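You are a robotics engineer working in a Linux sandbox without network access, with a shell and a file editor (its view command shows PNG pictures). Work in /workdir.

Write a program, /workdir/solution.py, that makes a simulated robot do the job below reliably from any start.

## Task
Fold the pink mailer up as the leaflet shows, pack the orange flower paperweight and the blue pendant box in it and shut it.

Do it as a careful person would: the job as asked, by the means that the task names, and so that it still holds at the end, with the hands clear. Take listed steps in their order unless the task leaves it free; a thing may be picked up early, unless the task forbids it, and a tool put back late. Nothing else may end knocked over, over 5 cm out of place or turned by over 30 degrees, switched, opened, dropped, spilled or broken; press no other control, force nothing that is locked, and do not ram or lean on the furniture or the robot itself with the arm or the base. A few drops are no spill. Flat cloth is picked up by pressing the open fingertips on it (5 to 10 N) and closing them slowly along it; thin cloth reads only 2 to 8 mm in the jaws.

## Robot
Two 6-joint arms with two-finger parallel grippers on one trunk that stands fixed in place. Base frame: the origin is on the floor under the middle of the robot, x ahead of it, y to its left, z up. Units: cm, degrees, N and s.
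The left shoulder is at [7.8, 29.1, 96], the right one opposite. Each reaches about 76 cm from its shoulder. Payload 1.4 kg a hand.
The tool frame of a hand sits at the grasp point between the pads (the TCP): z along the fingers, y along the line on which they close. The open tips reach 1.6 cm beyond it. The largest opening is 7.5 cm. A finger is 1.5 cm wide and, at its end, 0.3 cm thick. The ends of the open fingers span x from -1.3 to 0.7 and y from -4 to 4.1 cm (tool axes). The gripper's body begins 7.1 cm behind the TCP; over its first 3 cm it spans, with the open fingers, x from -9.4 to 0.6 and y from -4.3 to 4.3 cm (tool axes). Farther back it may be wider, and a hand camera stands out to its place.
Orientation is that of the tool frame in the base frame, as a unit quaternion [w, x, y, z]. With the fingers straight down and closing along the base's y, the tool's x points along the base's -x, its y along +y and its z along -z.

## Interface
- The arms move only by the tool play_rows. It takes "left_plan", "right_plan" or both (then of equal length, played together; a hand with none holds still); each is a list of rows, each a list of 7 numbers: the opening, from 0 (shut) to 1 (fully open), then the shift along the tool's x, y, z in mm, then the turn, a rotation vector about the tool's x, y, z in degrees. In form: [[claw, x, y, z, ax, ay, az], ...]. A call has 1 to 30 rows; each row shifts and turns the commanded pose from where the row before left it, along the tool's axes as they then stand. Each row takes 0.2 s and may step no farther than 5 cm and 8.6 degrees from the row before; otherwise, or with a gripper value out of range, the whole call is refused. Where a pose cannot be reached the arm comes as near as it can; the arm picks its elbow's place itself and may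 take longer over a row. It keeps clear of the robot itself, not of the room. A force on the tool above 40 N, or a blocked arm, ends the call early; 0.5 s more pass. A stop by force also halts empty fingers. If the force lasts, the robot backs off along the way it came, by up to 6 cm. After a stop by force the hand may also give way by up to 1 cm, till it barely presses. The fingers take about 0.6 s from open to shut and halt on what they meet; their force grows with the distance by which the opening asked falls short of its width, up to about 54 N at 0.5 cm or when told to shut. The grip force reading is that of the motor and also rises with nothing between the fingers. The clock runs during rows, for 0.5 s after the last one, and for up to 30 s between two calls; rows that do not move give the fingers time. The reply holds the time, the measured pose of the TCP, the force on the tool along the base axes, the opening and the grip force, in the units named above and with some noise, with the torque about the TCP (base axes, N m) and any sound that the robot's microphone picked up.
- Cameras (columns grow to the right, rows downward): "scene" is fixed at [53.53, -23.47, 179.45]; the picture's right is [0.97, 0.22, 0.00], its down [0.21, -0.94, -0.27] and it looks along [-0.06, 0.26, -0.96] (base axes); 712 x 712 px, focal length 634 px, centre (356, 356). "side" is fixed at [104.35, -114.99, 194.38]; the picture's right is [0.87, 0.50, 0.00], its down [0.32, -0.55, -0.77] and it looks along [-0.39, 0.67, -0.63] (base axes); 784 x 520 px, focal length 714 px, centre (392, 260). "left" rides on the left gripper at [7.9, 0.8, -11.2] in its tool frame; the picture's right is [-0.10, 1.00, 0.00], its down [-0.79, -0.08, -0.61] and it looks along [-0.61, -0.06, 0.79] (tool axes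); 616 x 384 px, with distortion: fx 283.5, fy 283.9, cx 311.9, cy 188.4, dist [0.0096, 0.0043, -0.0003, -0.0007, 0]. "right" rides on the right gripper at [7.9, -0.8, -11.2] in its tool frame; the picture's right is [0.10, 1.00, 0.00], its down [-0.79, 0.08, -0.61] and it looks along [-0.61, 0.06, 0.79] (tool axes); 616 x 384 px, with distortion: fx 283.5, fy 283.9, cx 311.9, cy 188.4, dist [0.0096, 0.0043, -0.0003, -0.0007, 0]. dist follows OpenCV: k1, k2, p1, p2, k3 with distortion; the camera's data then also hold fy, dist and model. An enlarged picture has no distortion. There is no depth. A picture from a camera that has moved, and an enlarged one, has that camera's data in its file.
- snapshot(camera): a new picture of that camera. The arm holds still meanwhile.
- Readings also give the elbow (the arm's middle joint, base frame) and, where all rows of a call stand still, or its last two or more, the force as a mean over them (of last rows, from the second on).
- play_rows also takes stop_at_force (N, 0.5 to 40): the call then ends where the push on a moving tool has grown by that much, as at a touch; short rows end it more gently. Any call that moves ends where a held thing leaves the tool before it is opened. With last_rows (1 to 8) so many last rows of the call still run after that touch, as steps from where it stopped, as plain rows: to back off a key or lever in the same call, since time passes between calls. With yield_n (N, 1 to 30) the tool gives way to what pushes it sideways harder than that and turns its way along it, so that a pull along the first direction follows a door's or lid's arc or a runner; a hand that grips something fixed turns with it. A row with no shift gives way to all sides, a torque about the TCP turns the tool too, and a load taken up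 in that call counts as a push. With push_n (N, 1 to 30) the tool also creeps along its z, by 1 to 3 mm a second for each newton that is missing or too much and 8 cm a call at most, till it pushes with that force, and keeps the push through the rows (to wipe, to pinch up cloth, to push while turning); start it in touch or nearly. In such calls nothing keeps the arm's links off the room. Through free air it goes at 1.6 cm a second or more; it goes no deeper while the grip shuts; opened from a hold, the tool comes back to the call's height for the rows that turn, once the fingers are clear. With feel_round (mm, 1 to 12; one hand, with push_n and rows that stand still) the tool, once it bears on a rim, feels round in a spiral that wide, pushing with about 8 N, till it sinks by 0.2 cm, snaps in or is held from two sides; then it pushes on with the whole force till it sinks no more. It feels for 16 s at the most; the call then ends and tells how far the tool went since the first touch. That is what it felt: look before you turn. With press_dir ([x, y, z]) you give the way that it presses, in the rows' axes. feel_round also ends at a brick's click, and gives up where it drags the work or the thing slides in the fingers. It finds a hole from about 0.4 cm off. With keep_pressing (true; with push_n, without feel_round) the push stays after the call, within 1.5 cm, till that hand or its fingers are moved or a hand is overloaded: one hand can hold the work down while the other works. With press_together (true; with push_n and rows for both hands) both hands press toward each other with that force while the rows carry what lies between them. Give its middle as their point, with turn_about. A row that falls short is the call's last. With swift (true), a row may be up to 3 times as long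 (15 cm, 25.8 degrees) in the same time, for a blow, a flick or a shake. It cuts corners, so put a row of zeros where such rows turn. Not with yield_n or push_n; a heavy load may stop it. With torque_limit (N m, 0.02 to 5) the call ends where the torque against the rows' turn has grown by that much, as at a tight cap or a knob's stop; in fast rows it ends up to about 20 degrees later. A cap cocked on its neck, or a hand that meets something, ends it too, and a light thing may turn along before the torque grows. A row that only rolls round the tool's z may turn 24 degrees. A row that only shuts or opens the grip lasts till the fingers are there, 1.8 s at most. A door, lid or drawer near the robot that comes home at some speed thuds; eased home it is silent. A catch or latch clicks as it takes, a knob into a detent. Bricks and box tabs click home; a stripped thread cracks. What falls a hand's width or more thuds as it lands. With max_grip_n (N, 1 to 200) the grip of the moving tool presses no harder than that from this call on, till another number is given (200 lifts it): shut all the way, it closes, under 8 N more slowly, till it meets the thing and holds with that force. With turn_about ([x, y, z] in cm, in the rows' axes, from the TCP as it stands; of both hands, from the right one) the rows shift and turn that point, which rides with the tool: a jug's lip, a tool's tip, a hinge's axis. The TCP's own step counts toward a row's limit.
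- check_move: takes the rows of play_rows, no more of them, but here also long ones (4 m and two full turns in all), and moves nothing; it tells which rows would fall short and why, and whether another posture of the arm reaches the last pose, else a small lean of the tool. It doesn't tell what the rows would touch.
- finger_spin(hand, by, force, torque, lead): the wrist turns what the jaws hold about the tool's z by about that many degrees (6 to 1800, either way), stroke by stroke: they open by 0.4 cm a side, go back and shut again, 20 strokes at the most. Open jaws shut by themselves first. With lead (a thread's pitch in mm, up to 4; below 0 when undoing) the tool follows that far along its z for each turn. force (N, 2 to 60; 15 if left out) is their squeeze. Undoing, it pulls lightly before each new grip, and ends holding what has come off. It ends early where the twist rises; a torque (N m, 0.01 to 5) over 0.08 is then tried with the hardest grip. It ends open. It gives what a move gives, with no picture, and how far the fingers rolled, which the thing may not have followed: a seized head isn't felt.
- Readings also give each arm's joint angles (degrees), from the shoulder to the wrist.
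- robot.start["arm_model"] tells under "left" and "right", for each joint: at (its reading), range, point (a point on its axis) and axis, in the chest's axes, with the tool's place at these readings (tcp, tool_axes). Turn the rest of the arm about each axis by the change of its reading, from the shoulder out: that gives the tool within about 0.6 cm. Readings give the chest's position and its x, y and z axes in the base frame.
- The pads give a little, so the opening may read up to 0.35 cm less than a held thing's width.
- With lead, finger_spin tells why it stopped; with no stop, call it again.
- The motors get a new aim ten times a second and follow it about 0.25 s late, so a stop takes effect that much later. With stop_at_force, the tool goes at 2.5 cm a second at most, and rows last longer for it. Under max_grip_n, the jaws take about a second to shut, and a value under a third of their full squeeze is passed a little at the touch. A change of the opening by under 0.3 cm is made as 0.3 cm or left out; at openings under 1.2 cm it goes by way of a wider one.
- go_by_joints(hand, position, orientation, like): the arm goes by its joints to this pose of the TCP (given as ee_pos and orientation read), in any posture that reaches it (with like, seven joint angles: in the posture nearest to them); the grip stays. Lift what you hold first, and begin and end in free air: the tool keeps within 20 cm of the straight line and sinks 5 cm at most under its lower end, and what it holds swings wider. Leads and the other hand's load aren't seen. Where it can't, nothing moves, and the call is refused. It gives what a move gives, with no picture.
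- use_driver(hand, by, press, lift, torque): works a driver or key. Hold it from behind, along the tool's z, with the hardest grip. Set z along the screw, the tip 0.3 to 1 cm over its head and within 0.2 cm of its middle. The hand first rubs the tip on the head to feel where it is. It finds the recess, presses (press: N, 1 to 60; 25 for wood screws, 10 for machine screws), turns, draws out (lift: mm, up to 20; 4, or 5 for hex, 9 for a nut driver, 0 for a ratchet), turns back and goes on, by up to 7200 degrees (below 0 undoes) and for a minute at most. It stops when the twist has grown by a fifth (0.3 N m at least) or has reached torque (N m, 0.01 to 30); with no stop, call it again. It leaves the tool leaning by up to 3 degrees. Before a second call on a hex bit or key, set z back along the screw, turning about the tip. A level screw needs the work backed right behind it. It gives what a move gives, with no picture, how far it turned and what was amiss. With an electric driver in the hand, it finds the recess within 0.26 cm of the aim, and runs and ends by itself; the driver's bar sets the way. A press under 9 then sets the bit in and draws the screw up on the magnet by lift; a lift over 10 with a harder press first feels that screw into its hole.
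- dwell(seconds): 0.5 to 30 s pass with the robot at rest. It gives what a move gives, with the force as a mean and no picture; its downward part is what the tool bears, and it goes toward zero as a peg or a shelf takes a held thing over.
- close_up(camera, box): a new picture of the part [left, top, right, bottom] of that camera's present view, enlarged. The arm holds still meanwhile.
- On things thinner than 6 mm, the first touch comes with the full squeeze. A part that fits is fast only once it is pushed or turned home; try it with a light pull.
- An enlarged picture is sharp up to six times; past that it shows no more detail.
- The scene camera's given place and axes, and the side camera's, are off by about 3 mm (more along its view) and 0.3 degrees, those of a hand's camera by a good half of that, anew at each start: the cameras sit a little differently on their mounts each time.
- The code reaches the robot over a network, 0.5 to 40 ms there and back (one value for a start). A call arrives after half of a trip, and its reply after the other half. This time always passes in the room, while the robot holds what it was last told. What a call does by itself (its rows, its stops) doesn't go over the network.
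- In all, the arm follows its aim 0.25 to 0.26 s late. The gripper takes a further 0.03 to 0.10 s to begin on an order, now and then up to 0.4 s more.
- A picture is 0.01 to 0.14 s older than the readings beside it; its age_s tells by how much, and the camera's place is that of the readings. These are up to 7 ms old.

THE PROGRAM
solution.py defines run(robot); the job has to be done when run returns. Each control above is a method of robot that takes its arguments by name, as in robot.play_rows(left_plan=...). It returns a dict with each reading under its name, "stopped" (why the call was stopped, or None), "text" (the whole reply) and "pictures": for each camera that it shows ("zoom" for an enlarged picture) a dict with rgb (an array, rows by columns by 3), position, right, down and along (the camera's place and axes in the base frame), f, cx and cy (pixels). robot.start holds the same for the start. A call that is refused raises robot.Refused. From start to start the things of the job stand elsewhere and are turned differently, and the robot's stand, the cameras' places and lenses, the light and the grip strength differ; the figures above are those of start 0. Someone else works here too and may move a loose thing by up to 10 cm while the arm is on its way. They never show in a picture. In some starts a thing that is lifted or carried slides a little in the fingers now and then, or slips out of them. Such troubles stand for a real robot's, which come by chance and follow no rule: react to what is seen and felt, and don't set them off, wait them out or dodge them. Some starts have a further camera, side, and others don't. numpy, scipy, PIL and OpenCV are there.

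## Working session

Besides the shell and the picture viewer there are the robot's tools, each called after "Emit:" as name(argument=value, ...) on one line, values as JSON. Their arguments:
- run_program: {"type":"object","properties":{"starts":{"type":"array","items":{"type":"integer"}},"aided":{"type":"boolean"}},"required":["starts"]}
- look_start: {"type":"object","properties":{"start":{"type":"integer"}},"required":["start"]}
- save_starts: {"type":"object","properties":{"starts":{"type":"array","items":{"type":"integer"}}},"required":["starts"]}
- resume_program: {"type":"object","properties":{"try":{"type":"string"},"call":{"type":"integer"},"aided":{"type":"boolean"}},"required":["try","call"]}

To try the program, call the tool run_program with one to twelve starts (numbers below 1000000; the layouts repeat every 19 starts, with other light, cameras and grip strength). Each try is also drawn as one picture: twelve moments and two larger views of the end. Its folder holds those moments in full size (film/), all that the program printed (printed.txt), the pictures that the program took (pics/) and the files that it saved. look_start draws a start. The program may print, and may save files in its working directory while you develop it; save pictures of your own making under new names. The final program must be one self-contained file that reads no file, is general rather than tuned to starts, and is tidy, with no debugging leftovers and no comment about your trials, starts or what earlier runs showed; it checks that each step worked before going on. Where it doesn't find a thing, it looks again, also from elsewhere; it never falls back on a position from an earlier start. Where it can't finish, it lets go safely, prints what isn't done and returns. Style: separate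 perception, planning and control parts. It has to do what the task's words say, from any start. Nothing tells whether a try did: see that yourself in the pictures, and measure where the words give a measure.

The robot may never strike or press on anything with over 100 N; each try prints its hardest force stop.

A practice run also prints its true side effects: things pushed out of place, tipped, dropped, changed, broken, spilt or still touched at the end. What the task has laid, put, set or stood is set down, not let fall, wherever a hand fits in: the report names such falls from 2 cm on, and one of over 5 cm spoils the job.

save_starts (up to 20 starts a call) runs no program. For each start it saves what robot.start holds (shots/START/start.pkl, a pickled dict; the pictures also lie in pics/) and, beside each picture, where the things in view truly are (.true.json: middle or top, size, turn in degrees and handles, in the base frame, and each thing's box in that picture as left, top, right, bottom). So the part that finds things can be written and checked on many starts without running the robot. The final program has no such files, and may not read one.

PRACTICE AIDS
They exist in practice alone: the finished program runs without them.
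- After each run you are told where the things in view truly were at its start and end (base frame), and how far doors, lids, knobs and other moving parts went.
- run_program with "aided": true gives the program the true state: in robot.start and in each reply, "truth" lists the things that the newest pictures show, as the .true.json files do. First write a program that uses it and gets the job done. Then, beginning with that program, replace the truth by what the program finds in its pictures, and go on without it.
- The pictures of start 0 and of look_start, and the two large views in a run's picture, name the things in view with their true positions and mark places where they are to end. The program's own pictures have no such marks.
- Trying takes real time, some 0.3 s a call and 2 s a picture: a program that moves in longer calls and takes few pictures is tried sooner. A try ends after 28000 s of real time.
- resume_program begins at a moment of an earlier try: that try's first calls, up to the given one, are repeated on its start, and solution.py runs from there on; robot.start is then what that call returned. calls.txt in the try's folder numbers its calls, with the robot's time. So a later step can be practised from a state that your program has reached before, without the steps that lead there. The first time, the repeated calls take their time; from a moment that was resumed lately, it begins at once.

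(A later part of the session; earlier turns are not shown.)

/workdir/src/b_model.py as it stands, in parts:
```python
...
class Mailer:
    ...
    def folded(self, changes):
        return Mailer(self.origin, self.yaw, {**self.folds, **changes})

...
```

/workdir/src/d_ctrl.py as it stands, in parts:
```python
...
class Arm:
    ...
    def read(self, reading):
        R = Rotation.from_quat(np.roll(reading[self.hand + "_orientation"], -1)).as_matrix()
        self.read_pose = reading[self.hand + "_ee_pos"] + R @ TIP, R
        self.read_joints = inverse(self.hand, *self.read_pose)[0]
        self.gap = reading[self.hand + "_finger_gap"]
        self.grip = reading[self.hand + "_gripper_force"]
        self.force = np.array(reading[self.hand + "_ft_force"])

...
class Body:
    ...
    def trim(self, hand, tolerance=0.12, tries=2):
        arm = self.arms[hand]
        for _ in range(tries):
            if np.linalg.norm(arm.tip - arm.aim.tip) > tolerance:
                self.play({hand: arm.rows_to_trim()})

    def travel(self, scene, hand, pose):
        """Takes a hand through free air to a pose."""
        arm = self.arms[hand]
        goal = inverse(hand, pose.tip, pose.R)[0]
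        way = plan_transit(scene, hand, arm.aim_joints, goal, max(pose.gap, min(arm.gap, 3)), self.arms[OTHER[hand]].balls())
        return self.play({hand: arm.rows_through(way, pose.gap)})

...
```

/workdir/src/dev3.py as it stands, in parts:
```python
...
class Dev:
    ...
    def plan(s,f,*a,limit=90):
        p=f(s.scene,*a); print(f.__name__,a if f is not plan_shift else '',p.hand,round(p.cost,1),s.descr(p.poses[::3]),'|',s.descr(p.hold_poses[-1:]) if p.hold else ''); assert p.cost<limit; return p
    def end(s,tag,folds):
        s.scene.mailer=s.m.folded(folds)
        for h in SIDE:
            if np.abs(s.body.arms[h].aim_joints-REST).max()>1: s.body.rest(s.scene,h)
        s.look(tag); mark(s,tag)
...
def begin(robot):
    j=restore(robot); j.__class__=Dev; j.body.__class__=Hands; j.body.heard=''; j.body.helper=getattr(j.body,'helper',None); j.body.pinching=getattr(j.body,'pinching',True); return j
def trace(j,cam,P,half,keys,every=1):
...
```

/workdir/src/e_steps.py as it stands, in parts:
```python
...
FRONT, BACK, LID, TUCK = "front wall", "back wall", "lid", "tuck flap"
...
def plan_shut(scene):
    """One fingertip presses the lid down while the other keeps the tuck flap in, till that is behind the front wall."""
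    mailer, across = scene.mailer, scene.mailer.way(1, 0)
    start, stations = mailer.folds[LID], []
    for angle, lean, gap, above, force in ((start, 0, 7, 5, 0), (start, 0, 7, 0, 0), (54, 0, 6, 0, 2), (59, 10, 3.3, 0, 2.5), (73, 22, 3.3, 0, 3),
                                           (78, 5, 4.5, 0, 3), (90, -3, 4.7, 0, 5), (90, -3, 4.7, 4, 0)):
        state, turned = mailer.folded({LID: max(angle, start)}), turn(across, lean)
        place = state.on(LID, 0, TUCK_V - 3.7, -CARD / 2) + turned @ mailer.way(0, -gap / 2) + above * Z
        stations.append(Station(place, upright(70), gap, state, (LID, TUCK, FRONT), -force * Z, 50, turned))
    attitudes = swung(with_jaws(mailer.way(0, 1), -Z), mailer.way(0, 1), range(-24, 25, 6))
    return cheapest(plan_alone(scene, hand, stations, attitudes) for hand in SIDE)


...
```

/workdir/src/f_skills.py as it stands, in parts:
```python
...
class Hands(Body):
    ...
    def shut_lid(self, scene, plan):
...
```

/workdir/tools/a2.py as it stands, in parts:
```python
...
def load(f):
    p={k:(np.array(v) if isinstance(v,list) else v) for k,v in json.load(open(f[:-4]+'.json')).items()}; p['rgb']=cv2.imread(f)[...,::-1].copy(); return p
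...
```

```bash
cd /workdir && cat src/dev2.py src/dev3.py src/e43.py src/e42.py src/e41.py src/e40.py b3.sh tools/off.py tools/why.py; sed -n 1,41p src/x_lab.py; sed -n 73,88p src/x_lab.py
```

```text
import base64, zlib, pickle, sys, io
np.set_printoptions(precision=2,suppress=True,linewidth=200)
class Counted:
    def __init__(s,robot,n=0,T=None): s.robot=robot; s.n=n; s.start=robot.start; s.Refused=robot.Refused; s.T=T or {}; s.take(robot.start); s.t=0
    def take(s,r):
        for t in r.get('truth',[]): s.T[t['name'].replace('pink mailer ','')]=t
        s.t=r.get('time_s',0)
    def __getattr__(s,name):
        def call(**kw):
            s.n+=1; r=getattr(s.robot,name)(**kw); s.take(r)
            if name in('play_rows','dwell','go_by_joints'):
                ex=[l[:200] for l in r['text'].split('\n') if not l.startswith(('left_','right_','chest','time_s','left joints','right joints','stops so far'))]
                if ex: print('TEXT',s.n,ex)
            return r
        return call
class Pk(pickle.Pickler):
    def persistent_id(s,o): return 'robot' if isinstance(o,Counted) else None
    def reducer_override(s,o):
        if isinstance(o,np.ndarray) and o.size>30000: return np.zeros,(o.shape,o.dtype)
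        if type(o).__name__ in globals() and type(o) is globals()[type(o).__name__] and hasattr(o,'__dict__') and type(o).__module__==Pk.__module__: return getattr,(Ref(type(o).__name__),'obj'),o.__dict__
        return NotImplemented
class Ref:
    def __init__(s,n): s.n=n
def _dump(o):
    class P(Pk):
        def persistent_id(s,o): return 'robot' if isinstance(o,Counted) else ('new',o.n) if isinstance(o,Ref) else None
    f=io.BytesIO(); P(f).dump(o); return f.getvalue()
def _load(data,robot):
    class H: pass
    class U(pickle.Unpickler):
        def persistent_load(s,k):
            if k=='robot': return robot
            h=H(); h.obj=object.__new__(globals()[k[1]]); return h
    return U(io.BytesIO(data)).load()
def mark(job,name):
    r=job.body.robot; job.body.reading=None
    open(f'mark_{name}.pkl','wb').write(zlib.compress(pickle.dumps((r.n,r.T,_dump(job))))); print('MARK',name,'call',r.n,'t',r.t)
def restore(robot):
    n,T,d=pickle.loads(zlib.decompress(base64.b64decode(STATE))); return _load(d,Counted(robot,n,T))
def true_mailer(r):
    m=r.T['pink mailer']; return Mailer(m['centre'],m['yaw'],{k:t['now'] for k,t in r.T.items() if 'now' in t})
SHORT=lambda k:''.join(w[0].upper() for w in k.split())
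def short(f): return ' '.join(f'{SHORT(k)}={v:.0f}' for k,v in f.items() if abs(v)>.9)

class Lab: pass
def proj(p,P):
    d=np.asarray(P,float)-p['position']; z=d@p['along']
    return np.stack([p['cx']+p['f']*(d@p['right'])/z,p['cy']+p.get('fy',p['f'])*(d@p['down'])/z],-1)
class Dev:
    @property
    def m(s): return s.scene.mailer
    @property
    def r(s): return s.body.robot
    def zoom(s,cam,P,half):
        c=dict(s.cams[cam])
        if cam in SIDE:
            tip,R=s.body.arms[cam].pose; y=SIDE[cam]
            c.update(position=tip+R@(np.array([7.9,.8*y,-11.2])-TIP),right=R@[-.1*y,1,0],down=R@[-.79,-.08*y,-.61],along=R@[-.61,-.06*y,.79])
        u=proj(c,P); r=half*c['f']/((np.asarray(P)-c['position'])@c['along']); H,W=c['rgb'].shape[:2]
        return s.r.close_up(camera=cam,box=[int(max(0,u[0]-r)),int(max(0,u[1]-r)),int(min(W,u[0]+r)),int(min(H,u[1]+r))])['pictures']['zoom']
    def sync(s,tag='',P=(0,3,3),half=22,cam='scene'):
        s.zoom(cam,s.m.at(*P),half); t=true_mailer(s.r); print(tag,'| moved',((t.origin-s.m.origin)@s.m.axes)[:2],t.yaw-s.m.yaw,'tilt',s.r.T['pink mailer']['tilt'],short(t.folds)); return t
    def look(s,tag=''): s.scene.mailer=s.sync(tag)
    def loc(s,h): return (s.body.arms[h].tip-s.m.origin)@s.m.axes
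    def descr(s,poses):
        out=[]
        for p in poses:
            f=-p.R[:,2]@s.m.axes; x=p.R[:,0]@s.m.axes; out.append(f'{angle_between(f,Z):.0f}@{np.degrees(np.arctan2(f[1],f[0])):.0f}/x{np.degrees(np.arctan2(x[1],x[0])):.0f}')
        return ' '.join(out)
    def plan(s,f,*a,limit=90):
        p=f(s.scene,*a); print(f.__name__,a if f is not plan_shift else '',p.hand,round(p.cost,1),s.descr(p.poses[::3]),'|',s.descr(p.hold_poses[-1:]) if p.hold else ''); assert p.cost<limit; return p
    def end(s,tag,folds):
        s.scene.mailer=s.m.folded(folds)
        for h in SIDE:
            if np.abs(s.body.arms[h].aim_joints-REST).max()>1: s.body.rest(s.scene,h)
        s.look(tag); mark(s,tag)
    def lift(s,panel,roll=40): s.body.lift_edge(s.scene,s.plan(plan_lift_edge,panel,roll),roll); s.end('L'+SHORT(panel),{panel:16})
    def sweep(s,f,*a,**k): p=s.plan(f,*a,**k); s.body.sweep(s.scene,p); s.end(SHORT(p.panel),{p.panel:.6*a[-1]})
    def shift(s,xy,yaw):
        g=Mailer(xy,yaw,s.m.folds); s.body.shift(s.scene,s.plan(plan_shift,g)); s.scene.mailer=g; s.end('S',{})
    def back(s,ear,top): s.body.turn_by_ear(s.scene,s.plan(plan_back_wall,ear,top)); s.end('K%d'%top,{BACK:.58*top,ear:28})
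    def side(s,side,limit=120):
        p=s.plan(plan_side,side,limit=limit); b=s.body; O,T,I=side_flap(side); b.take_hold(s.scene,p); s.scene.mailer=s.m.folded({BACK:87}); s.sync('held')
        if p.creasing: b.crease_top(s.scene,p); s.scene.mailer=s.m.folded({O:52,T:55,I:36}); s.sync('creased',(outward(side)*8,0,5),8,side)
        print('click',b.roll_in(s.scene,p)); b.let_go(b.helper); s.end('R'+side[0].upper(),{O:90,T:80,I:100})
def begin(robot):
    j=restore(robot); j.__class__=Dev; j.body.__class__=Hands; j.body.heard=''; j.body.helper=getattr(j.body,'helper',None); j.body.pinching=getattr(j.body,'pinching',True); return j
def trace(j,cam,P,half,keys,every=1):
    play=Body.play; k=[0]
    def traced(s,plans,**o):
        ok=play(s,plans,**o); k[0]+=1
        if k[0]%every==0:
            j.zoom(cam,j.m.at(*P),half); t=true_mailer(j.r)
            print(' ',j.r.n,''.join(h[0] for h in plans),[t.folds[x] for x in keys],'L',(s.arms['left'].tip-t.origin)@t.axes,'R',(s.arms['right'].tip-t.origin)@t.axes,'moved',((t.origin-j.m.origin)@j.m.axes)[:2],round(t.yaw-j.m.yaw),'gaps',s.arms['left'].gap,s.arms['right'].gap)
        return ok
    Body.play=traced
    def off(): Body.play=play
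    return off
def run(robot):
    j=begin(robot); b=j.body
    p=j.plan(plan_squeeze_tuck_flap); off=trace(j,'side',(0,1,8),14,(LID,TUCK,'left lid wing','right lid wing'),1); b.squeeze_flap(j.scene,p); off(); j.end('SQ',{TUCK:84,LID:38})
    p=j.plan(plan_shut); off=trace(j,'side',(0,1,6),12,(LID,TUCK),1); b.shut_lid(j.scene,p); off(); print(b.heard); j.end('SH',{TUCK:90,LID:90})
def run(robot):
    j=begin(robot); b=j.body; side='right'; O,T,I=side_flap(side); m=j.m
    j.scene.mailer=m.folded({BACK:37,O:0,T:0,I:19}); p=j.plan(plan_side,side); j.scene.mailer=m
    b.travel(j.scene,side,p.rolling[0]); b.trim(side); b.steer(side,p.rolling[1:],6,step=.6); b.travel=b.trim=b.steer=lambda *a,**k:0
    off=trace(j,'right',(8,0,4),6,(BACK,O,T,I)); print(b.roll_in(j.scene,p)); off(); del b.travel,b.trim,b.steer
    b.let_go(b.helper); j.end('RR',{O:90,T:80,I:100})
    side='left'; O,T,I=side_flap(side); p=j.plan(plan_side,side); b.take_hold(j.scene,p); j.sync('held'); b.crease_top(j.scene,p); j.scene.mailer=j.m.folded({O:52,T:55,I:26}); j.sync('creased',(-8,0,5),8,side)
    b.travel(j.scene,side,p.rolling[0]); b.trim(side); b.steer(side,p.rolling[1:],6,step=.6); b.travel=b.trim=b.steer=lambda *a,**k:0
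    off=trace(j,side,(-8,0,4),6,(BACK,O,T,I)); print(b.roll_in(j.scene,p)); off(); del b.travel,b.trim,b.steer
    b.let_go(b.helper); j.end('RL',{O:90,T:80,I:100})
def run(robot):
    j=begin(robot); b=j.body; print(j.m.origin,j.m.yaw)
    j.scene.things={'board':Block((-11,-6.5,0),(11,6.5,1.1),np.array([57,-14.5,74]),turn(Z,35)),'paperweight':Block((-2.2,-2.2,1.1),(2.2,2.2,3.3),np.array([52.8,-17.4,74])),'box':Block((-2.5,-3.5,1.1),(2.5,3.5,3.1),np.array([61.5,-11.5,74]),turn(Z,-51))}
    for ear in ('left front ear','right front ear','left back ear'): j.sweep(plan_ear,ear,152)
    j.shift((42,17),-84); j.sweep(plan_ear,'right back ear',152)
    j.side('right'); j.side('left')
def run(robot):
    j=begin(robot); b=j.body; print(j.m.origin,j.m.yaw,j.scene.things.keys())
    j.scene.things['board']=Block((-11,-6.5,0),(11,6.5,3.3),np.array([56,-15,74]),turn(Z,35))
    for h in SIDE: b.rest(j.scene,h)
    j.lift(FRONT,42); j.sweep(plan_front_wall,157); j.shift((39,12),-88)
    j.lift('left back ear',36); j.back('left back ear',52); j.back('left back ear',88)
    j.lift('left inner wall',40); j.lift('right inner wall',40)
#!/bin/bash
# b3.sh exp [run mark]
( cat src/a_geom.py src/b_model.py src/c_plan.py src/e_steps.py src/d_ctrl.py src/f_skills.py src/dev2.py src/dev3.py src/$1.py
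if [ -n "$2" ]; then echo "STATE='$(base64 -w0 runs/$2/mark_$3.pkl)'"; grep "MARK $3 " runs/$2/printed.txt >&2; else echo STATE=None; fi ) > solution.py
python3 -c "import ast;ast.parse(open('solution.py').read())"
"""offline: exec solution.py with a kinematic stand-in robot"""
import pickle,sys,numpy as np,time,os
os.chdir('/tmp'); G={'__name__':'sol'}
import types; mod=types.ModuleType('sol'); sys.modules['sol']=mod; G=mod.__dict__
exec(compile(open('/workdir/solution.py').read(),'solution.py','exec'),G)
class Fake:
    Refused=RuntimeError
    def __init__(s): s.start=pickle.load(open('/workdir/shots/9/start.pkl','rb')); s.start['truth']=[]
    def __getattr__(s,n):
        def f(**kw):
            for h in('left','right'):
                if h+'_plan' in kw: assert 0<len(kw[h+'_plan'])<=30
            return {'stopped':None,'text':'','pictures':{**s.start['pictures'],'zoom':s.start['pictures']['scene']}}
        return f
def play(self,plans,**o):
    for h in plans:
        a=self.arms[h]; a.read_joints=a.aim_joints-a.offset; a.read_pose=G['forward'](h,a.read_joints); a.gap=max(a.aim.gap,.3); a.grip=20*(a.aim.gap==0 and 'max_grip_n' in o or a.aim.gap==0 and a.grip>0)
    return True
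G['Body'].play=play
if 'Dev' in G: G['Dev'].sync=lambda s,*a,**k:s.m; G['mark']=lambda *a:None
if __name__=='__main__':
    t=time.time(); G['run'](Fake()); print('cpu',round(time.time()-t,1))
"""offline helpers: from why import *"""
import sys,os; sys.path.insert(0,'/workdir/tools')
import off; G=off.G; globals().update({k:v for k,v in G.items() if not k.startswith('__')})
import numpy as np
NAMES=['upper']*4+['fore']*7+['wrist']*4+['palm']*11+['stalk']*3+['cam']+['finger%d'%i for i in range(15)]*2
def explain(scene,hand,pose,station,other=None):
    q,spare=inverse(hand,pose.tip,pose.R); balls=arm_balls(hand,q,station.gap); out=f'spare {spare:.0f} q {np.round(q)} like {float(station.liking(pose.R[None])[0]):.1f} room {float(scene.clearance(balls,station.mailer,station.touching)):.1f}'
    near=np.minimum(.12*FROM_TIP,1); best=[]
    D={'beam':BEAM.distance(balls)-2,'table':balls[:,2]-TABLE,**{k:b.distance(balls) for k,b in scene.things.items()}}
    for k,d in (station.mailer or scene.mailer).distances(balls).items(): D[k]=np.where(FROM_TIP<7,9,d) if k in station.touching else d
    for k,d in D.items():
        g=np.where(FROM_TIP<2,9,d-RADII); g[:2]=9; best.append((round(float(g.min()),1),k,NAMES[g.argmin()]))
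    out+=' '+str(sorted(best)[:2])
    if other is not None: out+=f' arms {float(arm_clearance(balls,other)):.1f}'
    return out
_log=[]
_pwh=G['plan_with_help']
def pwh(scene,hand,stations,holds,attitudes=None):
    p=_pwh(scene,hand,stations,holds,attitudes); p.stations=stations; return p
G['plan_with_help']=pwh
_pa=G['plan_alone']
def pa(scene,hand,stations,attitudes=None):
    p=_pa(scene,hand,stations,attitudes); p.stations=stations; return p
G['plan_alone']=pa
def why(scene,p):
    print('cost',round(p.cost,1),p.hand); other=None
    if p.hold:
        h=OTHER[p.hand]; o=p.hold_poses[-1]; other=arm_balls(h,inverse(h,o.tip,o.R)[0],o.gap)
        for s,o in zip(p.hold.stations,p.hold_poses): print('  hold',explain(scene,h,o,s))
    for s,o in zip(p.stations,p.poses): print('  work',explain(scene,p.hand,o,s,other))
def job(): return G['begin'](off.Fake())
def pwh(scene,hand,stations,holds,attitudes=None):
    work=Course(scene,hand,stations,attitudes); cost,poses,free=work.best(); plans=[]
    for rank,hold in enumerate(holds):
        helper=Course(scene,OTHER[hand],hold.stations,hold.attitudes); balls=helper.best(free[::max(1,len(free)//4)],REST)[2]
        wc,poses,balls=work.best(balls[-1],REST); hc,hp,_=helper.best(balls,REST); plans.append(Plan(wc+hc+rank,hand,poses,hold,hp))
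    p=cheapest(plans); p.stations=stations; return p
G['plan_with_help']=pwh

def proj(p,P):
    d=np.asarray(P,float)-p['position']; z=d@p['along']
    return np.stack([p['cx']+p['f']*(d@p['right'])/z,p['cy']+p.get('fy',p['f'])*(d@p['down'])/z],-1)
def undist(p):
    if 'dist' not in p: return p
    K=np.array([[p['f'],0,p['cx']],[0,p['fy'],p['cy']],[0,0,1]])
    return {**{k:v for k,v in p.items() if k!='dist'},'rgb':cv2.undistort(p['rgb'],K,np.array(p['dist']))}
def pinkness(rgb):
    f=rgb.astype(np.float32)+2; return (f[...,0]-f[...,1])/f[...,0]-np.maximum(0,f[...,1]-f[...,2])/f[...,0]*1.5
def moved(p,x,c):
    R=rot_exp(x[3:]); return {**p,'position':c+x[:3]+R@(p['position']-c),**{k:R@p[k] for k in ('right','down','along')}}
def flat_samples():
    S=20; m=np.zeros((45*S,45*S),np.uint8)
    for n,P in PANELS.items(): cv2.fillPoly(m,[np.round((P[3][:,:2]+[22,15])*S).astype(np.int32)],1)
    pts=[];nr=[]
    for n,P in PANELS.items():
        P=P[3][:,:2]
        for a,b in zip(P,np.roll(P,-1,0)):
            L=np.linalg.norm(b-a); k=max(1,int(L/.4)); d=(b-a)/L; nn=np.array([d[1],-d[0]])
            for t in (np.arange(k)+.5)/k:
                x=a+t*(b-a)
                if not any(m[tuple(np.round((x+nn*e+[22,15])*S).astype(int)[::-1])] for e in (.15,.4,.8)): pts.append([*x,.3]); nr.append([*nn,0])
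    return np.array(pts),np.array(nr)
def fit_flat(p,Mp,MR,c,x0=None):
    p=undist(p); pts,nr=flat_samples(); P=Mp+pts@MR.T; N=nr@MR.T
    pk=cv2.GaussianBlur(pinkness(p['rgb']),(0,0),.8); lum=p['rgb'].max(-1).astype(np.float32); H,W=pk.shape
    x=np.zeros(6) if x0 is None else x0.copy()
    for L in (30,30,20,12,8,5,4,4):
        q=moved(p,x,c); Pz=P
        uv=proj(q,Pz); n=proj(q,Pz+N*.05)-uv; tt=proj(q,Pz+np.cross(N,[0,0,1])*.05)-uv; n2=tt[:,::-1]*[1,-1]; n=n2*np.sign((n2*n).sum(1))[:,None]; n/=np.linalg.norm(n,axis=1)[:,None]
        t=np.arange(-L-3,L+3.1,.5); S=(uv[:,None]+t[None,:,None]*n[:,None]).astype(np.float32)
        a=cv2.remap(pk,S[...,0],S[...,1],1,borderValue=np.nan); l=cv2.remap(lum,S[...,0],S[...,1],1)
        g=np.nan_to_num(a[:,4:-8]-a[:,8:-4])*((l[:,12:]>.6*l[:,:-12])&(a[:,:-12]>.15)&(a[:,12:]<.13))
        k=g.argmax(1); ok=(g.max(1)>.06)&((Pz-q['position'])@q['along']>3); d=t[k+6]
        J=np.stack([((proj(moved(p,x+np.eye(6)[i]*.01,c),Pz)-uv)*n).sum(1)/.01 for i in range(6)],1)[ok]; r=d[ok]; dx=np.zeros(6)
        for _ in range(8):
            w=1/(1+((r-J@dx)/max(.7,L/5))**2); Wp=np.diag([1,1,1,.1,.1,.1])
            dx=np.linalg.solve(J.T@(J*w[:,None])+Wp,J.T@(w*r)-Wp@x)
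        x+=dx
    return x,ok.sum(),np.median(np.abs(r-J@dx))
    def calib(s,h):
        A=[];y=[]; arm=s.body.arms[h]; m=s.m; home=unit((np.array([6,30*SIDE[h],0])-m.origin)*[1,1,0]); lat=np.cross(Z,home)
        for P,way,x in (((-SIDE[h]*6,2,7),Z+.3*home,home),((0,0,7),Z+.4*home+.5*lat,home-lat),((0,5,7),Z+.4*home-.5*lat,home+lat)):
            p=s.plan(h,[Station(m.at(*P),lambda R:lean_cost(way,15)(R)+(degs(R[...,0],unit(x))/40)**2)])[0]
            s.body.travel(s.scene,h,p); s.body.move(h,[p,p]); c=s.snap(h); tip=arm.read_pose[0]
            x,n,e=fit_flat(c,m.origin,m.axes,tip); J=jacobian(h,arm.read_joints); W=np.array([1,1,1,.2,.2,.2]); A.append(J*W[:,None]); y.append(x*W)
        A=np.vstack(A);y=np.concatenate(y); q=arm.aim_joints-arm.offset; arm.offset=np.linalg.solve(A.T@A+1e-4*np.eye(6),A.T@y); print('calib',h,arm.offset,np.abs(y-A@arm.offset).max())
        arm.aim=Pose(*forward(h,q+arm.offset),arm.aim.gap)
    def drag(s,h,uv,xy,yaw,N=6,gap=7):
        m=s.m; goal=Mailer(xy,yaw,m.folds); k=np.linspace(0,1,4); ms=[Mailer(m.origin+t*(goal.origin-m.origin),m.yaw+t*(yaw-m.yaw),m.folds) for t in k]
        A=np.array([turn(Z,a)@turn(Y,t)@FINGERS_DOWN for a in range(0,360,15) for t in range(-40,41,10)]); cost=np.abs(degs(-A[...,2],Z))/30
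        for mm in ms:
            R=mm.axes@A; q,sp=inverse(h,mm.at(*uv,.3),R); cost=cost+tightness((sp-7)/5)+tightness(s.scene.clearance(arm_balls(h,q,gap),mm,('base',),s.body.arms[OTHER[h]].balls()))
        a=A[cost.argmin()]; print('drag',cost.min()); P=[Pose(mm.at(*uv,.3)+Z*tip_reach(mm.axes@a,Z),mm.axes@a,gap,-N*Z) for mm in ms]
        s.body.travel(s.scene,h,P[0].but(3*Z,load=NO_LOAD)); s.body.move(h,[P[0].but(load=NO_LOAD),P[0]],step=1); s.body.move(h,P[1:],step=1,swing=3)
        s.body.move(h,[P[-1].but(load=NO_LOAD),P[-1].but(4*Z,load=NO_LOAD)],step=1.5); s.scene.mailer=goal
```

View /workdir/pics/leaf.png

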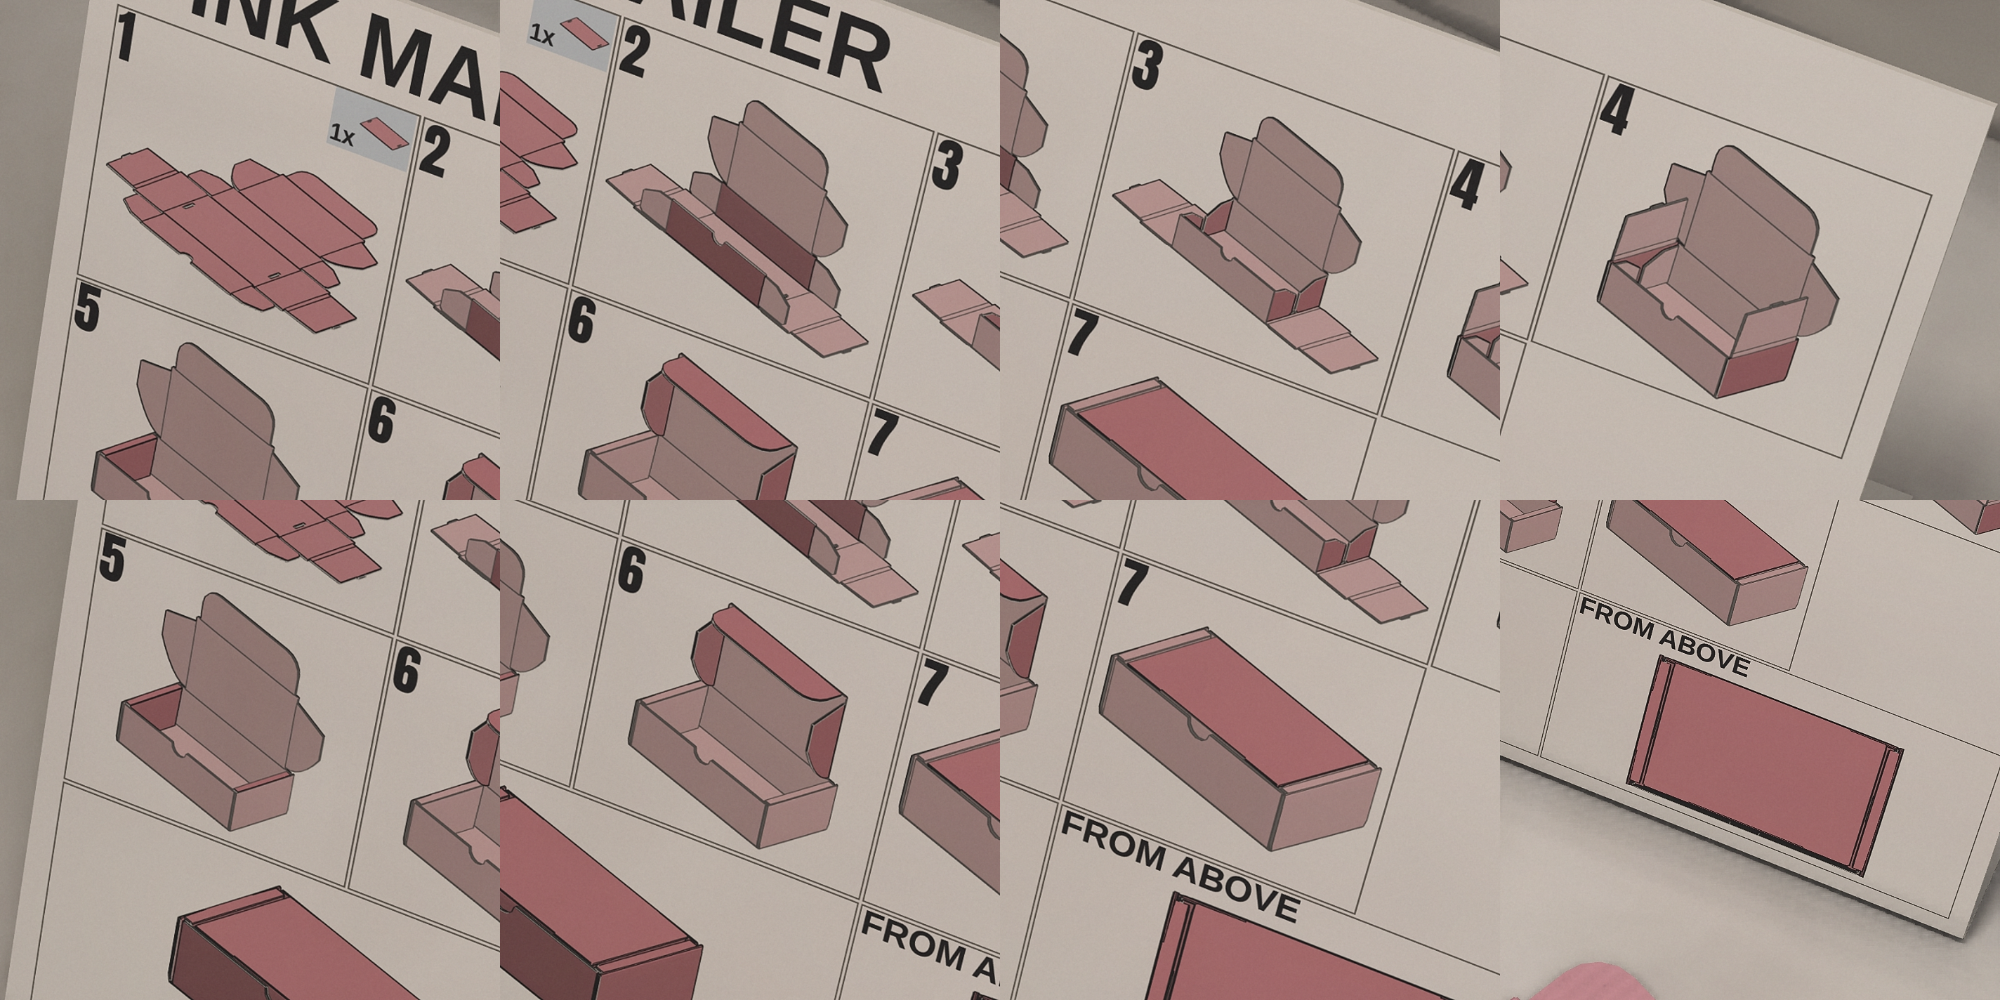

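```bash
cd /workdir && cat runs/079_start9/printed.txt | cut -c1-220; echo; cat runs/078_start9/printed.txt | cut -c1-220; python3 - <<'E'
import json
d=json.load(open('shots/9/pics/000_scene.true.json'))
for t in (d if isinstance(d,list) else d.get('things',d)):
    print(t)
E
```

```text
plan_squeeze_tuck_flap () left 4.7 25@-177/x179 25@-177/x179 25@-177/x179 52@-123/x161 44@-128/x164 | 
  494 l [1.5, 49.6, 89.5, 89.9] L [-0.12  4.78 20.17] R [ 38.87 -19.35  37.88] moved [0. 0.] 0 gaps 5.47 3.51
  496 l [1.5, 49.6, 89.5, 89.9] L [ 0.21  5.35 20.38] R [ 38.87 -19.35  37.89] moved [0. 0.] 0 gaps 5.47 3.51
  498 l [1.5, 49.6, 89.5, 89.9] L [ 0.26  5.32 20.46] R [ 38.88 -19.35  37.89] moved [0. 0.] 0 gaps 5.47 3.51
  500 l [6.7, 136.0, 89.5, 89.9] L [ 0.08  2.57 12.16] R [ 38.98 -19.48  37.93] moved [-0.08  0.12] 0 gaps 3.5 3.51
  502 l [60.6, 139.6, 89.5, 89.9] L [ 0.32 -1.53  6.83] R [ 39.15 -18.7   37.98] moved [-0.23 -0.67] 0 gaps 3.28 3.51
  505 l [34.0, 83.5, 89.5, 89.8] L [-0.25 -4.41 13.78] R [ 38.64 -19.92  38.08] moved [0.31 0.55] 0 gaps 6.47 3.51
SQ | moved [0.31 0.55] 0.0 tilt 0 FW=90 BW=91 L=34 TF=84 RFE=89 RBE=89 ROW=90 RWT=85 RIW=94 RLW=90 LFE=89 LBE=89 LOW=90 LWT=82 LIW=97 LLW=90
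MARK SQ call 507 t 0
plan_shut () left 0.6 6@-180/x180 12@-121/x179 7@154/x-180 | 
  509 l [34.0, 83.5] L [ 0.19 -2.4  15.81] R [ 38.64 -19.93  38.14] moved [0. 0.] 0 gaps 6.97 3.51
  511 l [34.0, 83.5] L [ 0.49 -1.71 15.76] R [ 38.64 -19.93  38.14] moved [0. 0.] 0 gaps 6.97 3.51
  513 l [34.0, 83.5] L [ 0.1  -1.94 15.61] R [ 38.65 -19.93  38.15] moved [0. 0.] 0 gaps 6.97 3.51
  515 l [34.0, 83.5] L [ 0.18 -1.86 10.85] R [ 38.65 -19.94  38.16] moved [0. 0.] 0 gaps 6.97 3.51
  517 l [33.4, 89.9] L [ 0.52 -1.82 10.66] R [ 38.65 -19.94  38.17] moved [0. 0.] 0 gaps 6.06 3.51
  519 l [45.2, 143.8] L [ 0.24 -0.15  8.75] R [ 38.08 -18.73  38.18] moved [ 0.25 -1.88] 1 gaps 3.35 3.51
  521 l [58.3, 143.7] L [ 0.34 -0.72  7.51] R [ 38.09 -18.73  38.18] moved [ 0.25 -1.88] 1 gaps 3.35 3.51
  523 l [57.0, 130.8] L [ 0.3  -0.99  7.52] R [ 38.14 -19.46  38.19] moved [ 0.18 -1.16] 1 gaps 4.51 3.51
  525 l [57.9, 130.1] L [ 0.2  -0.86  7.64] R [ 38.12 -19.54  38.19] moved [ 0.2  -1.06] 1 gaps 4.72 3.51
  527 l [58.7, 129.9] L [ 0.21 -0.83  7.52] R [ 38.12 -19.54  38.19] moved [ 0.2  -1.06] 1 gaps 4.72 3.51
  529 l [89.1, 129.6] L [0.28 0.59 6.34] R [ 38.11 -20.06  38.2 ] moved [ 0.2  -0.55] 1 gaps 4.75 3.51
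  532 l [49.2, 121.2] L [ 0.31 -0.97  9.13] R [ 39.1  -18.31  38.24] moved [-0.42 -1.65] 0 gaps 4.58 3.51

SH | moved [-0.8  -1.48] 0.0 tilt 0 FW=90 BW=90 L=48 TF=85 RFE=89 RBE=89 ROW=90 RWT=85 RIW=94 RLW=90 LFE=89 LBE=89 LOW=90 LWT=82 LIW=97 LLW=89
MARK SH call 534 t 0

plan_squeeze_tuck_flap () left 5.7 20@-176/x179 20@-176/x179 20@-176/x179 50@-116/x165 42@-121/x168 | 
  494 l [1.5, 49.6, 89.5, 89.9] L [ 0.    4.82 20.27] R [ 38.87 -19.35  37.88] moved [0. 0.] 0 gaps 5.47 3.51
  496 l [1.5, 49.6, 89.5, 89.9] L [ 0.29  5.3  20.63] R [ 38.87 -19.35  37.89] moved [0. 0.] 0 gaps 5.47 3.51
  498 l [1.5, 49.6, 89.5, 89.9] L [ 0.26  5.31 20.65] R [ 38.87 -19.35  37.89] moved [0. 0.] 0 gaps 5.47 3.51
  500 l [2.8, 144.1, 89.5, 89.9] L [-0.14  3.17 11.48] R [ 38.9  -19.29  37.94] moved [-0.02 -0.1 ] 0 gaps 3.05 3.51
  502 l [62.2, 172.0, 89.5, 89.9] L [ 0.16 -0.57  7.46] R [ 38.77 -18.94  37.99] moved [ 0.12 -0.43] 0 gaps 0.81 3.51
  505 l [36.7, 103.9, 89.5, 89.8] L [-0.03 -5.02 14.02] R [ 38.14 -21.28  38.09] moved [0.44 1.24] 1 gaps 6.52 3.51
SQ | moved [0.44 1.24] 1.0 tilt 0 FW=90 BW=91 L=37 TF=104 RFE=89 RBE=89 ROW=90 RWT=85 RIW=94 RLW=90 LFE=89 LBE=89 LOW=90 LWT=82 LIW=97 LLW=90
MARK SQ call 507 t 0
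plan_shut () left 0.6 6@180/x180 10@-127/x179 7@154/x-180 | 
  509 l [36.7, 103.9] L [ 0.24 -2.02 14.59] R [ 38.14 -21.28  38.15] moved [0. 0.] 0 gaps 6.02 3.51
  511 l [36.7, 103.9] L [ 0.57 -1.36 14.6 ] R [ 38.15 -21.29  38.15] moved [0. 0.] 0 gaps 6.02 3.51
  513 l [36.7, 103.9] L [ 0.2  -1.62 14.19] R [ 38.15 -21.29  38.15] moved [0. 0.] 0 gaps 6.02 3.51
  515 l [36.7, 103.9] L [ 0.04 -1.68 10.75] R [ 38.15 -21.3   38.17] moved [0. 0.] 0 gaps 6.02 3.51
  517 l [53.2, 103.7] L [ 0.13 -2.19  9.02] R [ 38.19 -21.1   38.17] moved [-0.04 -0.2 ] 0 gaps 5.03 3.51
  519 l [52.7, 138.2] L [ 0.02 -1.61  9.21] R [ 37.19 -22.15  38.18] moved [ 0.21 -0.45] 2 gaps 2.81 3.51
  521 l [66.1, 137.9] L [ 0.16 -2.29  7.69] R [ 37.62 -21.72  38.19] moved [ 0.15 -0.24] 1 gaps 2.79 3.51
  523 l [74.4, 105.1] L [ 0.13 -2.78  6.78] R [ 37.66 -22.04  38.19] moved [0.12 0.08] 1 gaps 4.47 3.51
  525 l [86.8, 103.4] L [ 0.07 -3.07  5.81] R [ 37.66 -22.04  38.2 ] moved [0.12 0.08] 1 gaps 4.77 3.51
  527 l [91.5, 103.2] L [ 0.05 -3.12  5.3 ] R [ 37.66 -22.04  38.2 ] moved [0.12 0.08] 1 gaps 4.77 3.51
  529 l [91.5, 103.2] L [ 0.07 -3.12  5.15] R [ 37.68 -22.05  38.19] moved [0.12 0.08] 1 gaps 4.77 3.51
  532 l [56.2, 103.7] L [-0.13 -2.83  9.47] R [ 37.54 -21.83  38.23] moved [ 0.27 -0.16] 1 gaps 4.77 3.51

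SH | moved [ 0.27 -0.16] 1.0 tilt 0 FW=89 BW=91 L=56 TF=104 RFE=89 RBE=89 ROW=90 RWT=85 RIW=94 RLW=90 LFE=89 LBE=89 LOW=90 LWT=82 LIW=97 LLW=89
MARK SH call 534 t 0
{'name': 'pink mailer', 'centre': [41.8, 21.4, 74.1], 'size': [17.6, 10.3, 0.3], 'yaw': -86.0, 'tilt': 0, 'foot_top_z': [74.0, 74.3], 'box': [309, 230, 417, 354]}
{'name': 'orange flower paperweight', 'centre': [52.8, -17.4, 76.2], 'size': [4.4, 4.4, 2.2], 'yaw': -56.0, 'tilt': 0, 'foot_top_z': [75.1, 77.3], 'box': [284, 534, 316, 567]}
{'name': 'pink mailer inside', 'top': [42.2, 21.4, 74.3], 'size': [13.2, 7.6], 'yaw': -86.0}
{'name': 'blue pendant box', 'centre': [61.5, -11.5, 76.1], 'size': [5.0, 7.0, 2.0], 'yaw': -51.0, 'tilt': 0, 'foot_top_z': [75.1, 77.1], 'box': [347, 521, 403, 567]}
{'name': 'pink mailer front wall', 'centre': [34.1, 20.8, 74.1], 'moves': 'turns', 'axis': [-0.07, 1.0, 0.0], 'pivot': [36.7, 21.0, 74.1], 'now': 0.0, 'shut_open': [90.0, 0.0], 'box': [279, 230, 356, 325]}
{'name': 'pink mailer left front ear', 'centre': [33.4, 31.5, 74.1], 'handles': [[33.7, 33.2, 74.1]], 'moves': 'turns', 'axis': [1.0, 0.07, 0.0], 'pivot': [33.4, 29.2, 74.1], 'now': -0.0, 'shut_open': [90.0, 0.0], 'box': [351, 207, 366, 231]}
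{'name': 'pink mailer right front ear', 'centre': [35.0, 10.1, 74.1], 'handles': [[35.5, 8.4, 74.1]], 'moves': 'turns', 'axis': [-1.0, -0.07, 0.0], 'pivot': [34.6, 12.3, 74.1], 'now': -0.0, 'shut_open': [90.0, 0.0], 'box': [275, 312, 309, 350]}
{'name': 'pink mailer left outer wall', 'centre': [41.0, 32.8, 74.1], 'moves': 'turns', 'axis': [1.0, 0.07, 0.0], 'pivot': [41.2, 30.2, 74.1], 'now': -0.0, 'shut_open': [90.0, 0.0], 'box': [357, 202, 431, 255]}
{'name': 'pink mailer right outer wall', 'centre': [42.7, 9.9, 74.1], 'moves': 'turns', 'axis': [-1.0, -0.07, 0.0], 'pivot': [42.5, 12.5, 74.1], 'now': -0.0, 'shut_open': [90.0, 0.0], 'box': [294, 327, 371, 385]}
{'name': 'pink mailer left wall top', 'centre': [40.8, 35.8, 74.1], 'moves': 'turns', 'axis': [1.0, 0.07, 0.0], 'pivot': [40.8, 35.4, 74.1], 'now': -0.0, 'shut_open': [90.0, 0.0], 'box': [373, 202, 430, 226]}
{'name': 'pink mailer back wall', 'centre': [49.6, 21.9, 74.1], 'moves': 'turns', 'axis': [0.07, -1.0, 0.0], 'pivot': [47.0, 21.7, 74.1], 'now': -0.0, 'shut_open': [90.0, 0.0], 'box': [372, 257, 448, 366]}
{'name': 'pink mailer left inner wall', 'centre': [40.6, 38.7, 74.1], 'handles': [[40.4, 40.5, 74.1]], 'moves': 'turns', 'axis': [1.0, 0.07, 0.0], 'pivot': [40.8, 36.1, 74.1], 'now': -0.0, 'shut_open': [90.0, 0.0], 'box': [388, 182, 441, 222]}
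{'name': 'pink mailer right wall top', 'centre': [42.9, 6.9, 74.1], 'moves': 'turns', 'axis': [-1.0, -0.07, 0.0], 'pivot': [42.9, 7.3, 74.1], 'now': -0.0, 'shut_open': [90.0, 0.0], 'box': [295, 358, 355, 387]}
{'name': 'pink mailer left back ear', 'centre': [48.7, 32.6, 74.1], 'handles': [[48.2, 34.3, 74.1]], 'moves': 'turns', 'axis': [1.0, 0.07, 0.0], 'pivot': [49.1, 30.4, 74.1], 'now': 0.0, 'shut_open': [90.0, 0.0], 'box': [418, 233, 451, 269]}
{'name': 'pink mailer right back ear', 'centre': [50.3, 11.2, 74.1], 'handles': [[50.0, 9.5, 74.1]], 'moves': 'turns', 'axis': [-1.0, -0.07, 0.0], 'pivot': [50.3, 13.5, 74.1], 'now': 0.0, 'shut_open': [90.0, 0.0], 'box': [362, 352, 402, 389]}
{'name': 'pink mailer right inner wall', 'centre': [43.1, 4.0, 74.1], 'handles': [[43.3, 2.2, 74.1]], 'moves': 'turns', 'axis': [-1.0, -0.07, 0.0], 'pivot': [42.9, 6.6, 74.1], 'now': -0.0, 'shut_open': [90.0, 0.0], 'box': [281, 361, 353, 417]}
```

```bash
cd /workdir && python3 - <<'E'
import re
s=open('src/e_steps.py').read()
old=s[s.index("    for angle, lean, gap, above, force in ((start, 0, 7, 5, 0)"):s.index("        state, turned = mailer.folded({LID: max(angle, start)})")]
new='''    for angle, lean, gap, above, force in ((start, 0, 7.4, 5, 0), (start, 0, 7.4, 0, 0), (56, 0, 7.4, 0, 2), (56, 0, 5.5, 0, 2), (58, 4, 4.3, 0, 2.5), (59, 8, 3.3, 0, 2.5), (72, 21, 3.3, 0, 3),
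                                           (78, 5, 4.5, 0, 3), (90, -3, 4.7, 0, 5), (90, -3, 4.7, 4, 0)):
'''
s=s.replace(old,new); open('src/e_steps.py','w').write(s)
E
cat > src/e44.py <<'E'
def run(robot):
    j=begin(robot); b=j.body
    p=j.plan(plan_shut); b.travel(j.scene,p.hand,p.poses[0]); b.trim(p.hand); b.travel=b.trim=lambda *a,**k:0
    off=trace(j,'side',(0,1,6),12,(LID,TUCK,FRONT),1); b.shut_lid(j.scene,p); off(); del b.travel,b.trim; print(b.heard); j.end('SH',{TUCK:90,LID:90})
E
./b3.sh e44 079_start9 SQ && timeout 100 python3 tools/off.py; grep -h '"pink mailer lid"' -A12 shots/0/pics/000_scene.true.json | tr -d '\n ' | cut -c1-400; python3 - <<'E'
import json
d=json.load(open('/workdir/shots/0/pics/000_side.true.json'))
for t in (d if isinstance(d,list) else d.get('things',d)):
    if any(k in t['name'] for k in ('lid','tuck')): print(t)
E
```

```text
plan_shut () left 0.6 6@-180/x180 6@-180/x180 22@-106/x178 7@154/x-180 | 
  508 l [34.0, 83.5, 90.0] L [ 0.   -2.13 10.67] R [ 38.64 -19.92  38.1 ] moved [0. 0.] 0 gaps 7.4 3.51
  509 l [34.0, 83.5, 90.0] L [-0.   -3.83  8.99] R [ 38.64 -19.92  38.1 ] moved [0. 0.] 0 gaps 7.4 3.51
  510 l [34.0, 83.5, 90.0] L [ 0.   -2.88  8.99] R [ 38.64 -19.92  38.1 ] moved [0. 0.] 0 gaps 5.5 3.51
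  511 l [34.0, 83.5, 90.0] L [-0.   -2.39  8.65] R [ 38.64 -19.92  38.1 ] moved [0. 0.] 0 gaps 4.3 3.51
  512 l [34.0, 83.5, 90.0] L [ 0.   -1.94  8.48] R [ 38.64 -19.92  38.1 ] moved [0. 0.] 0 gaps 3.3 3.51
  513 l [34.0, 83.5, 90.0] L [ 0.   -2.44  6.83] R [ 38.64 -19.92  38.1 ] moved [0. 0.] 0 gaps 3.3 3.51
  514 l [34.0, 83.5, 90.0] L [ 0.   -3.31  6.59] R [ 38.64 -19.92  38.1 ] moved [0. 0.] 0 gaps 4.5 3.51
  515 l [34.0, 83.5, 90.0] L [ 0.   -3.56  5.61] R [ 38.64 -19.92  38.1 ] moved [0. 0.] 0 gaps 4.7 3.51
  516 l [34.0, 83.5, 90.0] L [ 0.   -3.56  5.61] R [ 38.64 -19.92  38.1 ] moved [0. 0.] 0 gaps 4.7 3.51
  517 l [34.0, 83.5, 90.0] L [ 0.   -3.56  5.61] R [ 38.64 -19.92  38.1 ] moved [0. 0.] 0 gaps 4.7 3.51
TEXT 518 ['']
  519 l [34.0, 83.5, 90.0] L [-0.   -3.56  9.61] R [ 38.64 -19.92  38.1 ] moved [0. 0.] 0 gaps 4.7 3.51

cpu 0.2
{'name': 'pink mailer left lid wing', 'centre': [47.1, 30.1, 74.1], 'handles': [[47.2, 32.1, 74.1]], 'moves': 'turns', 'axis': [0.85, 0.53, 0.0], 'pivot': [47.9, 28.4, 74.1], 'now': 0.0, 'shut_open': [90.0, 0.0], 'box': [459, 236, 492, 246]}MARK SQ call 507 t 0
```

Emit:
resume_program(try="079_start9", call=507, aided=true)

```text
start 9: the program ran to its end; ended at 1027 s after 28 calls; force stops 0; side effects: none; picture: runs/080_start9/film.png
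truly, at the start (base frame, cm): pink mailer middle [41.8, 21.4, 74.1], turned -86.0 degrees; orange flower paperweight middle [52.8, -17.4, 76.2], turned -56.0 degrees; pink mailer inside top [42.2, 21.4, 74.3], turned -86.0 degrees; blue pendant box middle [61.5, -11.5, 76.1], turned -51.0 degrees; pink mailer front wall middle [34.1, 20.8, 74.1], turned to 0.0 degrees (shut 90.0, open 0.0); pink mailer left front ear middle [33.4, 31.5, 74.1], turned to -0.0 degrees (shut 90.0, open 0.0); pink mailer right front ear middle [35.0, 10.1, 74.1], turned to -0.0 degrees (shut 90.0, open 0.0); pink mailer left outer wall middle [41.0, 32.8, 74.1], turned to -0.0 degrees (shut 90.0, open 0.0); pink mailer right outer wall middle [42.7, 9.9, 74.1], turned to -0.0 degrees (shut 90.0, open 0.0); pink mailer left wall top middle [40.8, 35.8, 74.1], turned to -0.0 degrees (shut 90.0, open 0.0); pink mailer back wall middle [49.6, 21.9, 74.1], turned to -0.0 degrees (shut 90.0, open 0.0); pink mailer left inner wall middle [40.6, 38.7, 74.1], turned to -0.0 degrees (shut 90.0, open 0.0); pink mailer right wall top middle [42.9, 6.9, 74.1], turned to -0.0 degrees (shut 90.0, open 0.0); pink mailer left back ear middle [48.7, 32.6, 74.1], turned to 0.0 degrees (shut 90.0, open 0.0); pink mailer right back ear middle [50.3, 11.2, 74.1], turned to 0.0 degrees (shut 90.0, open 0.0); pink mailer right inner wall middle [43.1, 4.0, 74.1], turned to -0.0 degrees (shut 90.0, open 0.0)
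truly, at the end (base frame, cm): pink mailer middle [45.1, 12.0, 74.1], turned -77.0 degrees; orange flower paperweight middle [52.8, -17.4, 76.2], turned -56.0 degrees; pink mailer inside top [45.5, 12.1, 74.3], turned -77.0 degrees; blue pendant box middle [61.5, -11.5, 76.1], turned -51.0 degrees; pink mailer left wall top middle [43.3, 20.4, 79.5], turned to 81.9 degrees (shut 90.0, open 0.0); pink mailer left lid wing middle [43.5, 19.6, 77.3], turned to 89.4 degrees (shut 90.0, open 0.0); pink mailer left outer wall middle [43.2, 20.7, 76.8], turned to 89.5 degrees (shut 90.0, open 0.0); pink mailer left inner wall middle [43.4, 20.0, 77.0], turned to 97.2 degrees (shut 90.0, open 0.0); pink mailer lid middle [45.2, 12.1, 79.2], turned to 91.4 degrees (shut 90.0, open 0.0); pink mailer front wall middle [40.1, 10.9, 76.8], turned to 89.2 degrees (shut 90.0, open 0.0); pink mailer tuck flap middle [40.4, 11.0, 76.7], turned to 88.1 degrees (shut 90.0, open 0.0); pink mailer back wall middle [50.1, 13.1, 76.8], turned to 91.2 degrees (shut 90.0, open 0.0)
truly, parts that move: pink mailer front wall turns from 90 (shut) to 0 (open) degrees: 0 at the start, 0 to 90 on the way, 89.2 at the end; pink mailer left front ear turns from 90 (shut) to 0 (open) degrees: -0 at the start, -0 to 89.4 on the way, 89.4 at the end; pink mailer right front ear turns from 90 (shut) to 0 (open) degrees: -0 at the start, -0 to -0 on the way, -0 at the end; pink mailer left outer wall turns from 90 (shut) to 0 (open) degrees: -0 at the start, -0 to 89.5 on the way, 89.5 at the end; pink mailer right outer wall turns from 90 (shut) to 0 (open) degrees: -0 at the start, -0 to 89.5 on the way, 89.5 at the end; pink mailer left wall top turns from 90 (shut) to 0 (open) degrees: -0 at the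 start, -0 to 81.9 on the way, 81.9 at the end; pink mailer back wall turns from 90 (shut) to 0 (open) degrees: -0 at the start, -0 to 91.5 on the way, 91.2 at the end; pink mailer left inner wall turns from 90 (shut) to 0 (open) degrees: -0 at the start, -0 to 97.3 on the way, 97.2 at the end
plan_shut () left 0.6 6@-180/x180 6@-180/x180 22@-106/x178 7@154/x-180 | 
  512 l [34.0, 83.5, 90.0] L [ 0.16 -2.04 10.83] R [ 38.65 -19.94  38.16] moved [0. 0.] 0 gaps 7.36 3.51
  514 l [55.2, 83.3, 90.0] L [ 0.27 -3.51  8.8 ] R [ 38.66 -19.84  38.17] moved [-0.02 -0.1 ] 0 gaps 7.38 3.51
  516 l [53.4, 90.3, 90.0] L [-0.03 -2.36  8.95] R [ 38.31 -19.69  38.17] moved [ 0.02 -0.92] 1 gaps 5.47 3.51
  518 l [58.2, 108.8, 90.0] L [ 0.08 -2.17  8.6 ] R [ 38.36 -19.49  38.17] moved [-0.01 -1.12] 1 gaps 4.3 3.51
  520 l [59.3, 125.0, 90.0] L [ 0.13 -2.02  8.55] R [ 38.38 -19.91  38.18] moved [-0.04 -0.71] 1 gaps 3.37 3.51
  522 l [73.7, 123.9, 90.0] L [ 0.27 -2.73  6.83] R [ 38.49 -20.34  38.18] moved [-0.16 -0.28] 1 gaps 3.37 3.51
  524 l [77.4, 99.9, 90.0] L [ 0.07 -3.13  6.58] R [ 38.   -21.59  38.19] moved [-0.04  0.31] 2 gaps 4.48 3.51
  526 l [91.4, 88.1, 89.2] L [-0.04 -3.4   5.42] R [ 38.   -21.59  38.2 ] moved [-0.04  0.31] 2 gaps 4.77 3.51
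  528 l [91.4, 88.1, 89.2] L [-0.01 -3.4   5.32] R [ 38.   -21.59  38.2 ] moved [-0.04  0.31] 2 gaps 4.77 3.51
  530 l [91.4, 88.1, 89.2] L [-0.02 -3.44  5.2 ] R [ 38.   -21.59  38.21] moved [-0.04  0.31] 2 gaps 4.76 3.51
  533 l [91.4, 88.1, 89.2] L [ 0.09 -3.2   9.56] R [ 37.98 -21.62  38.25] moved [-0.04  0.31] 2 gaps 4.77 3.51

SH | moved [-0.04  0.31] 2.0 tilt 0 FW=89 BW=91 L=91 TF=88 RFE=89 RBE=89 ROW=90 RWT=85 RIW=94 RLW=90 LFE=89 LBE=89 LOW=90 LWT=82 LIW=97 LLW=89
MARK SH call 535 t 0
```

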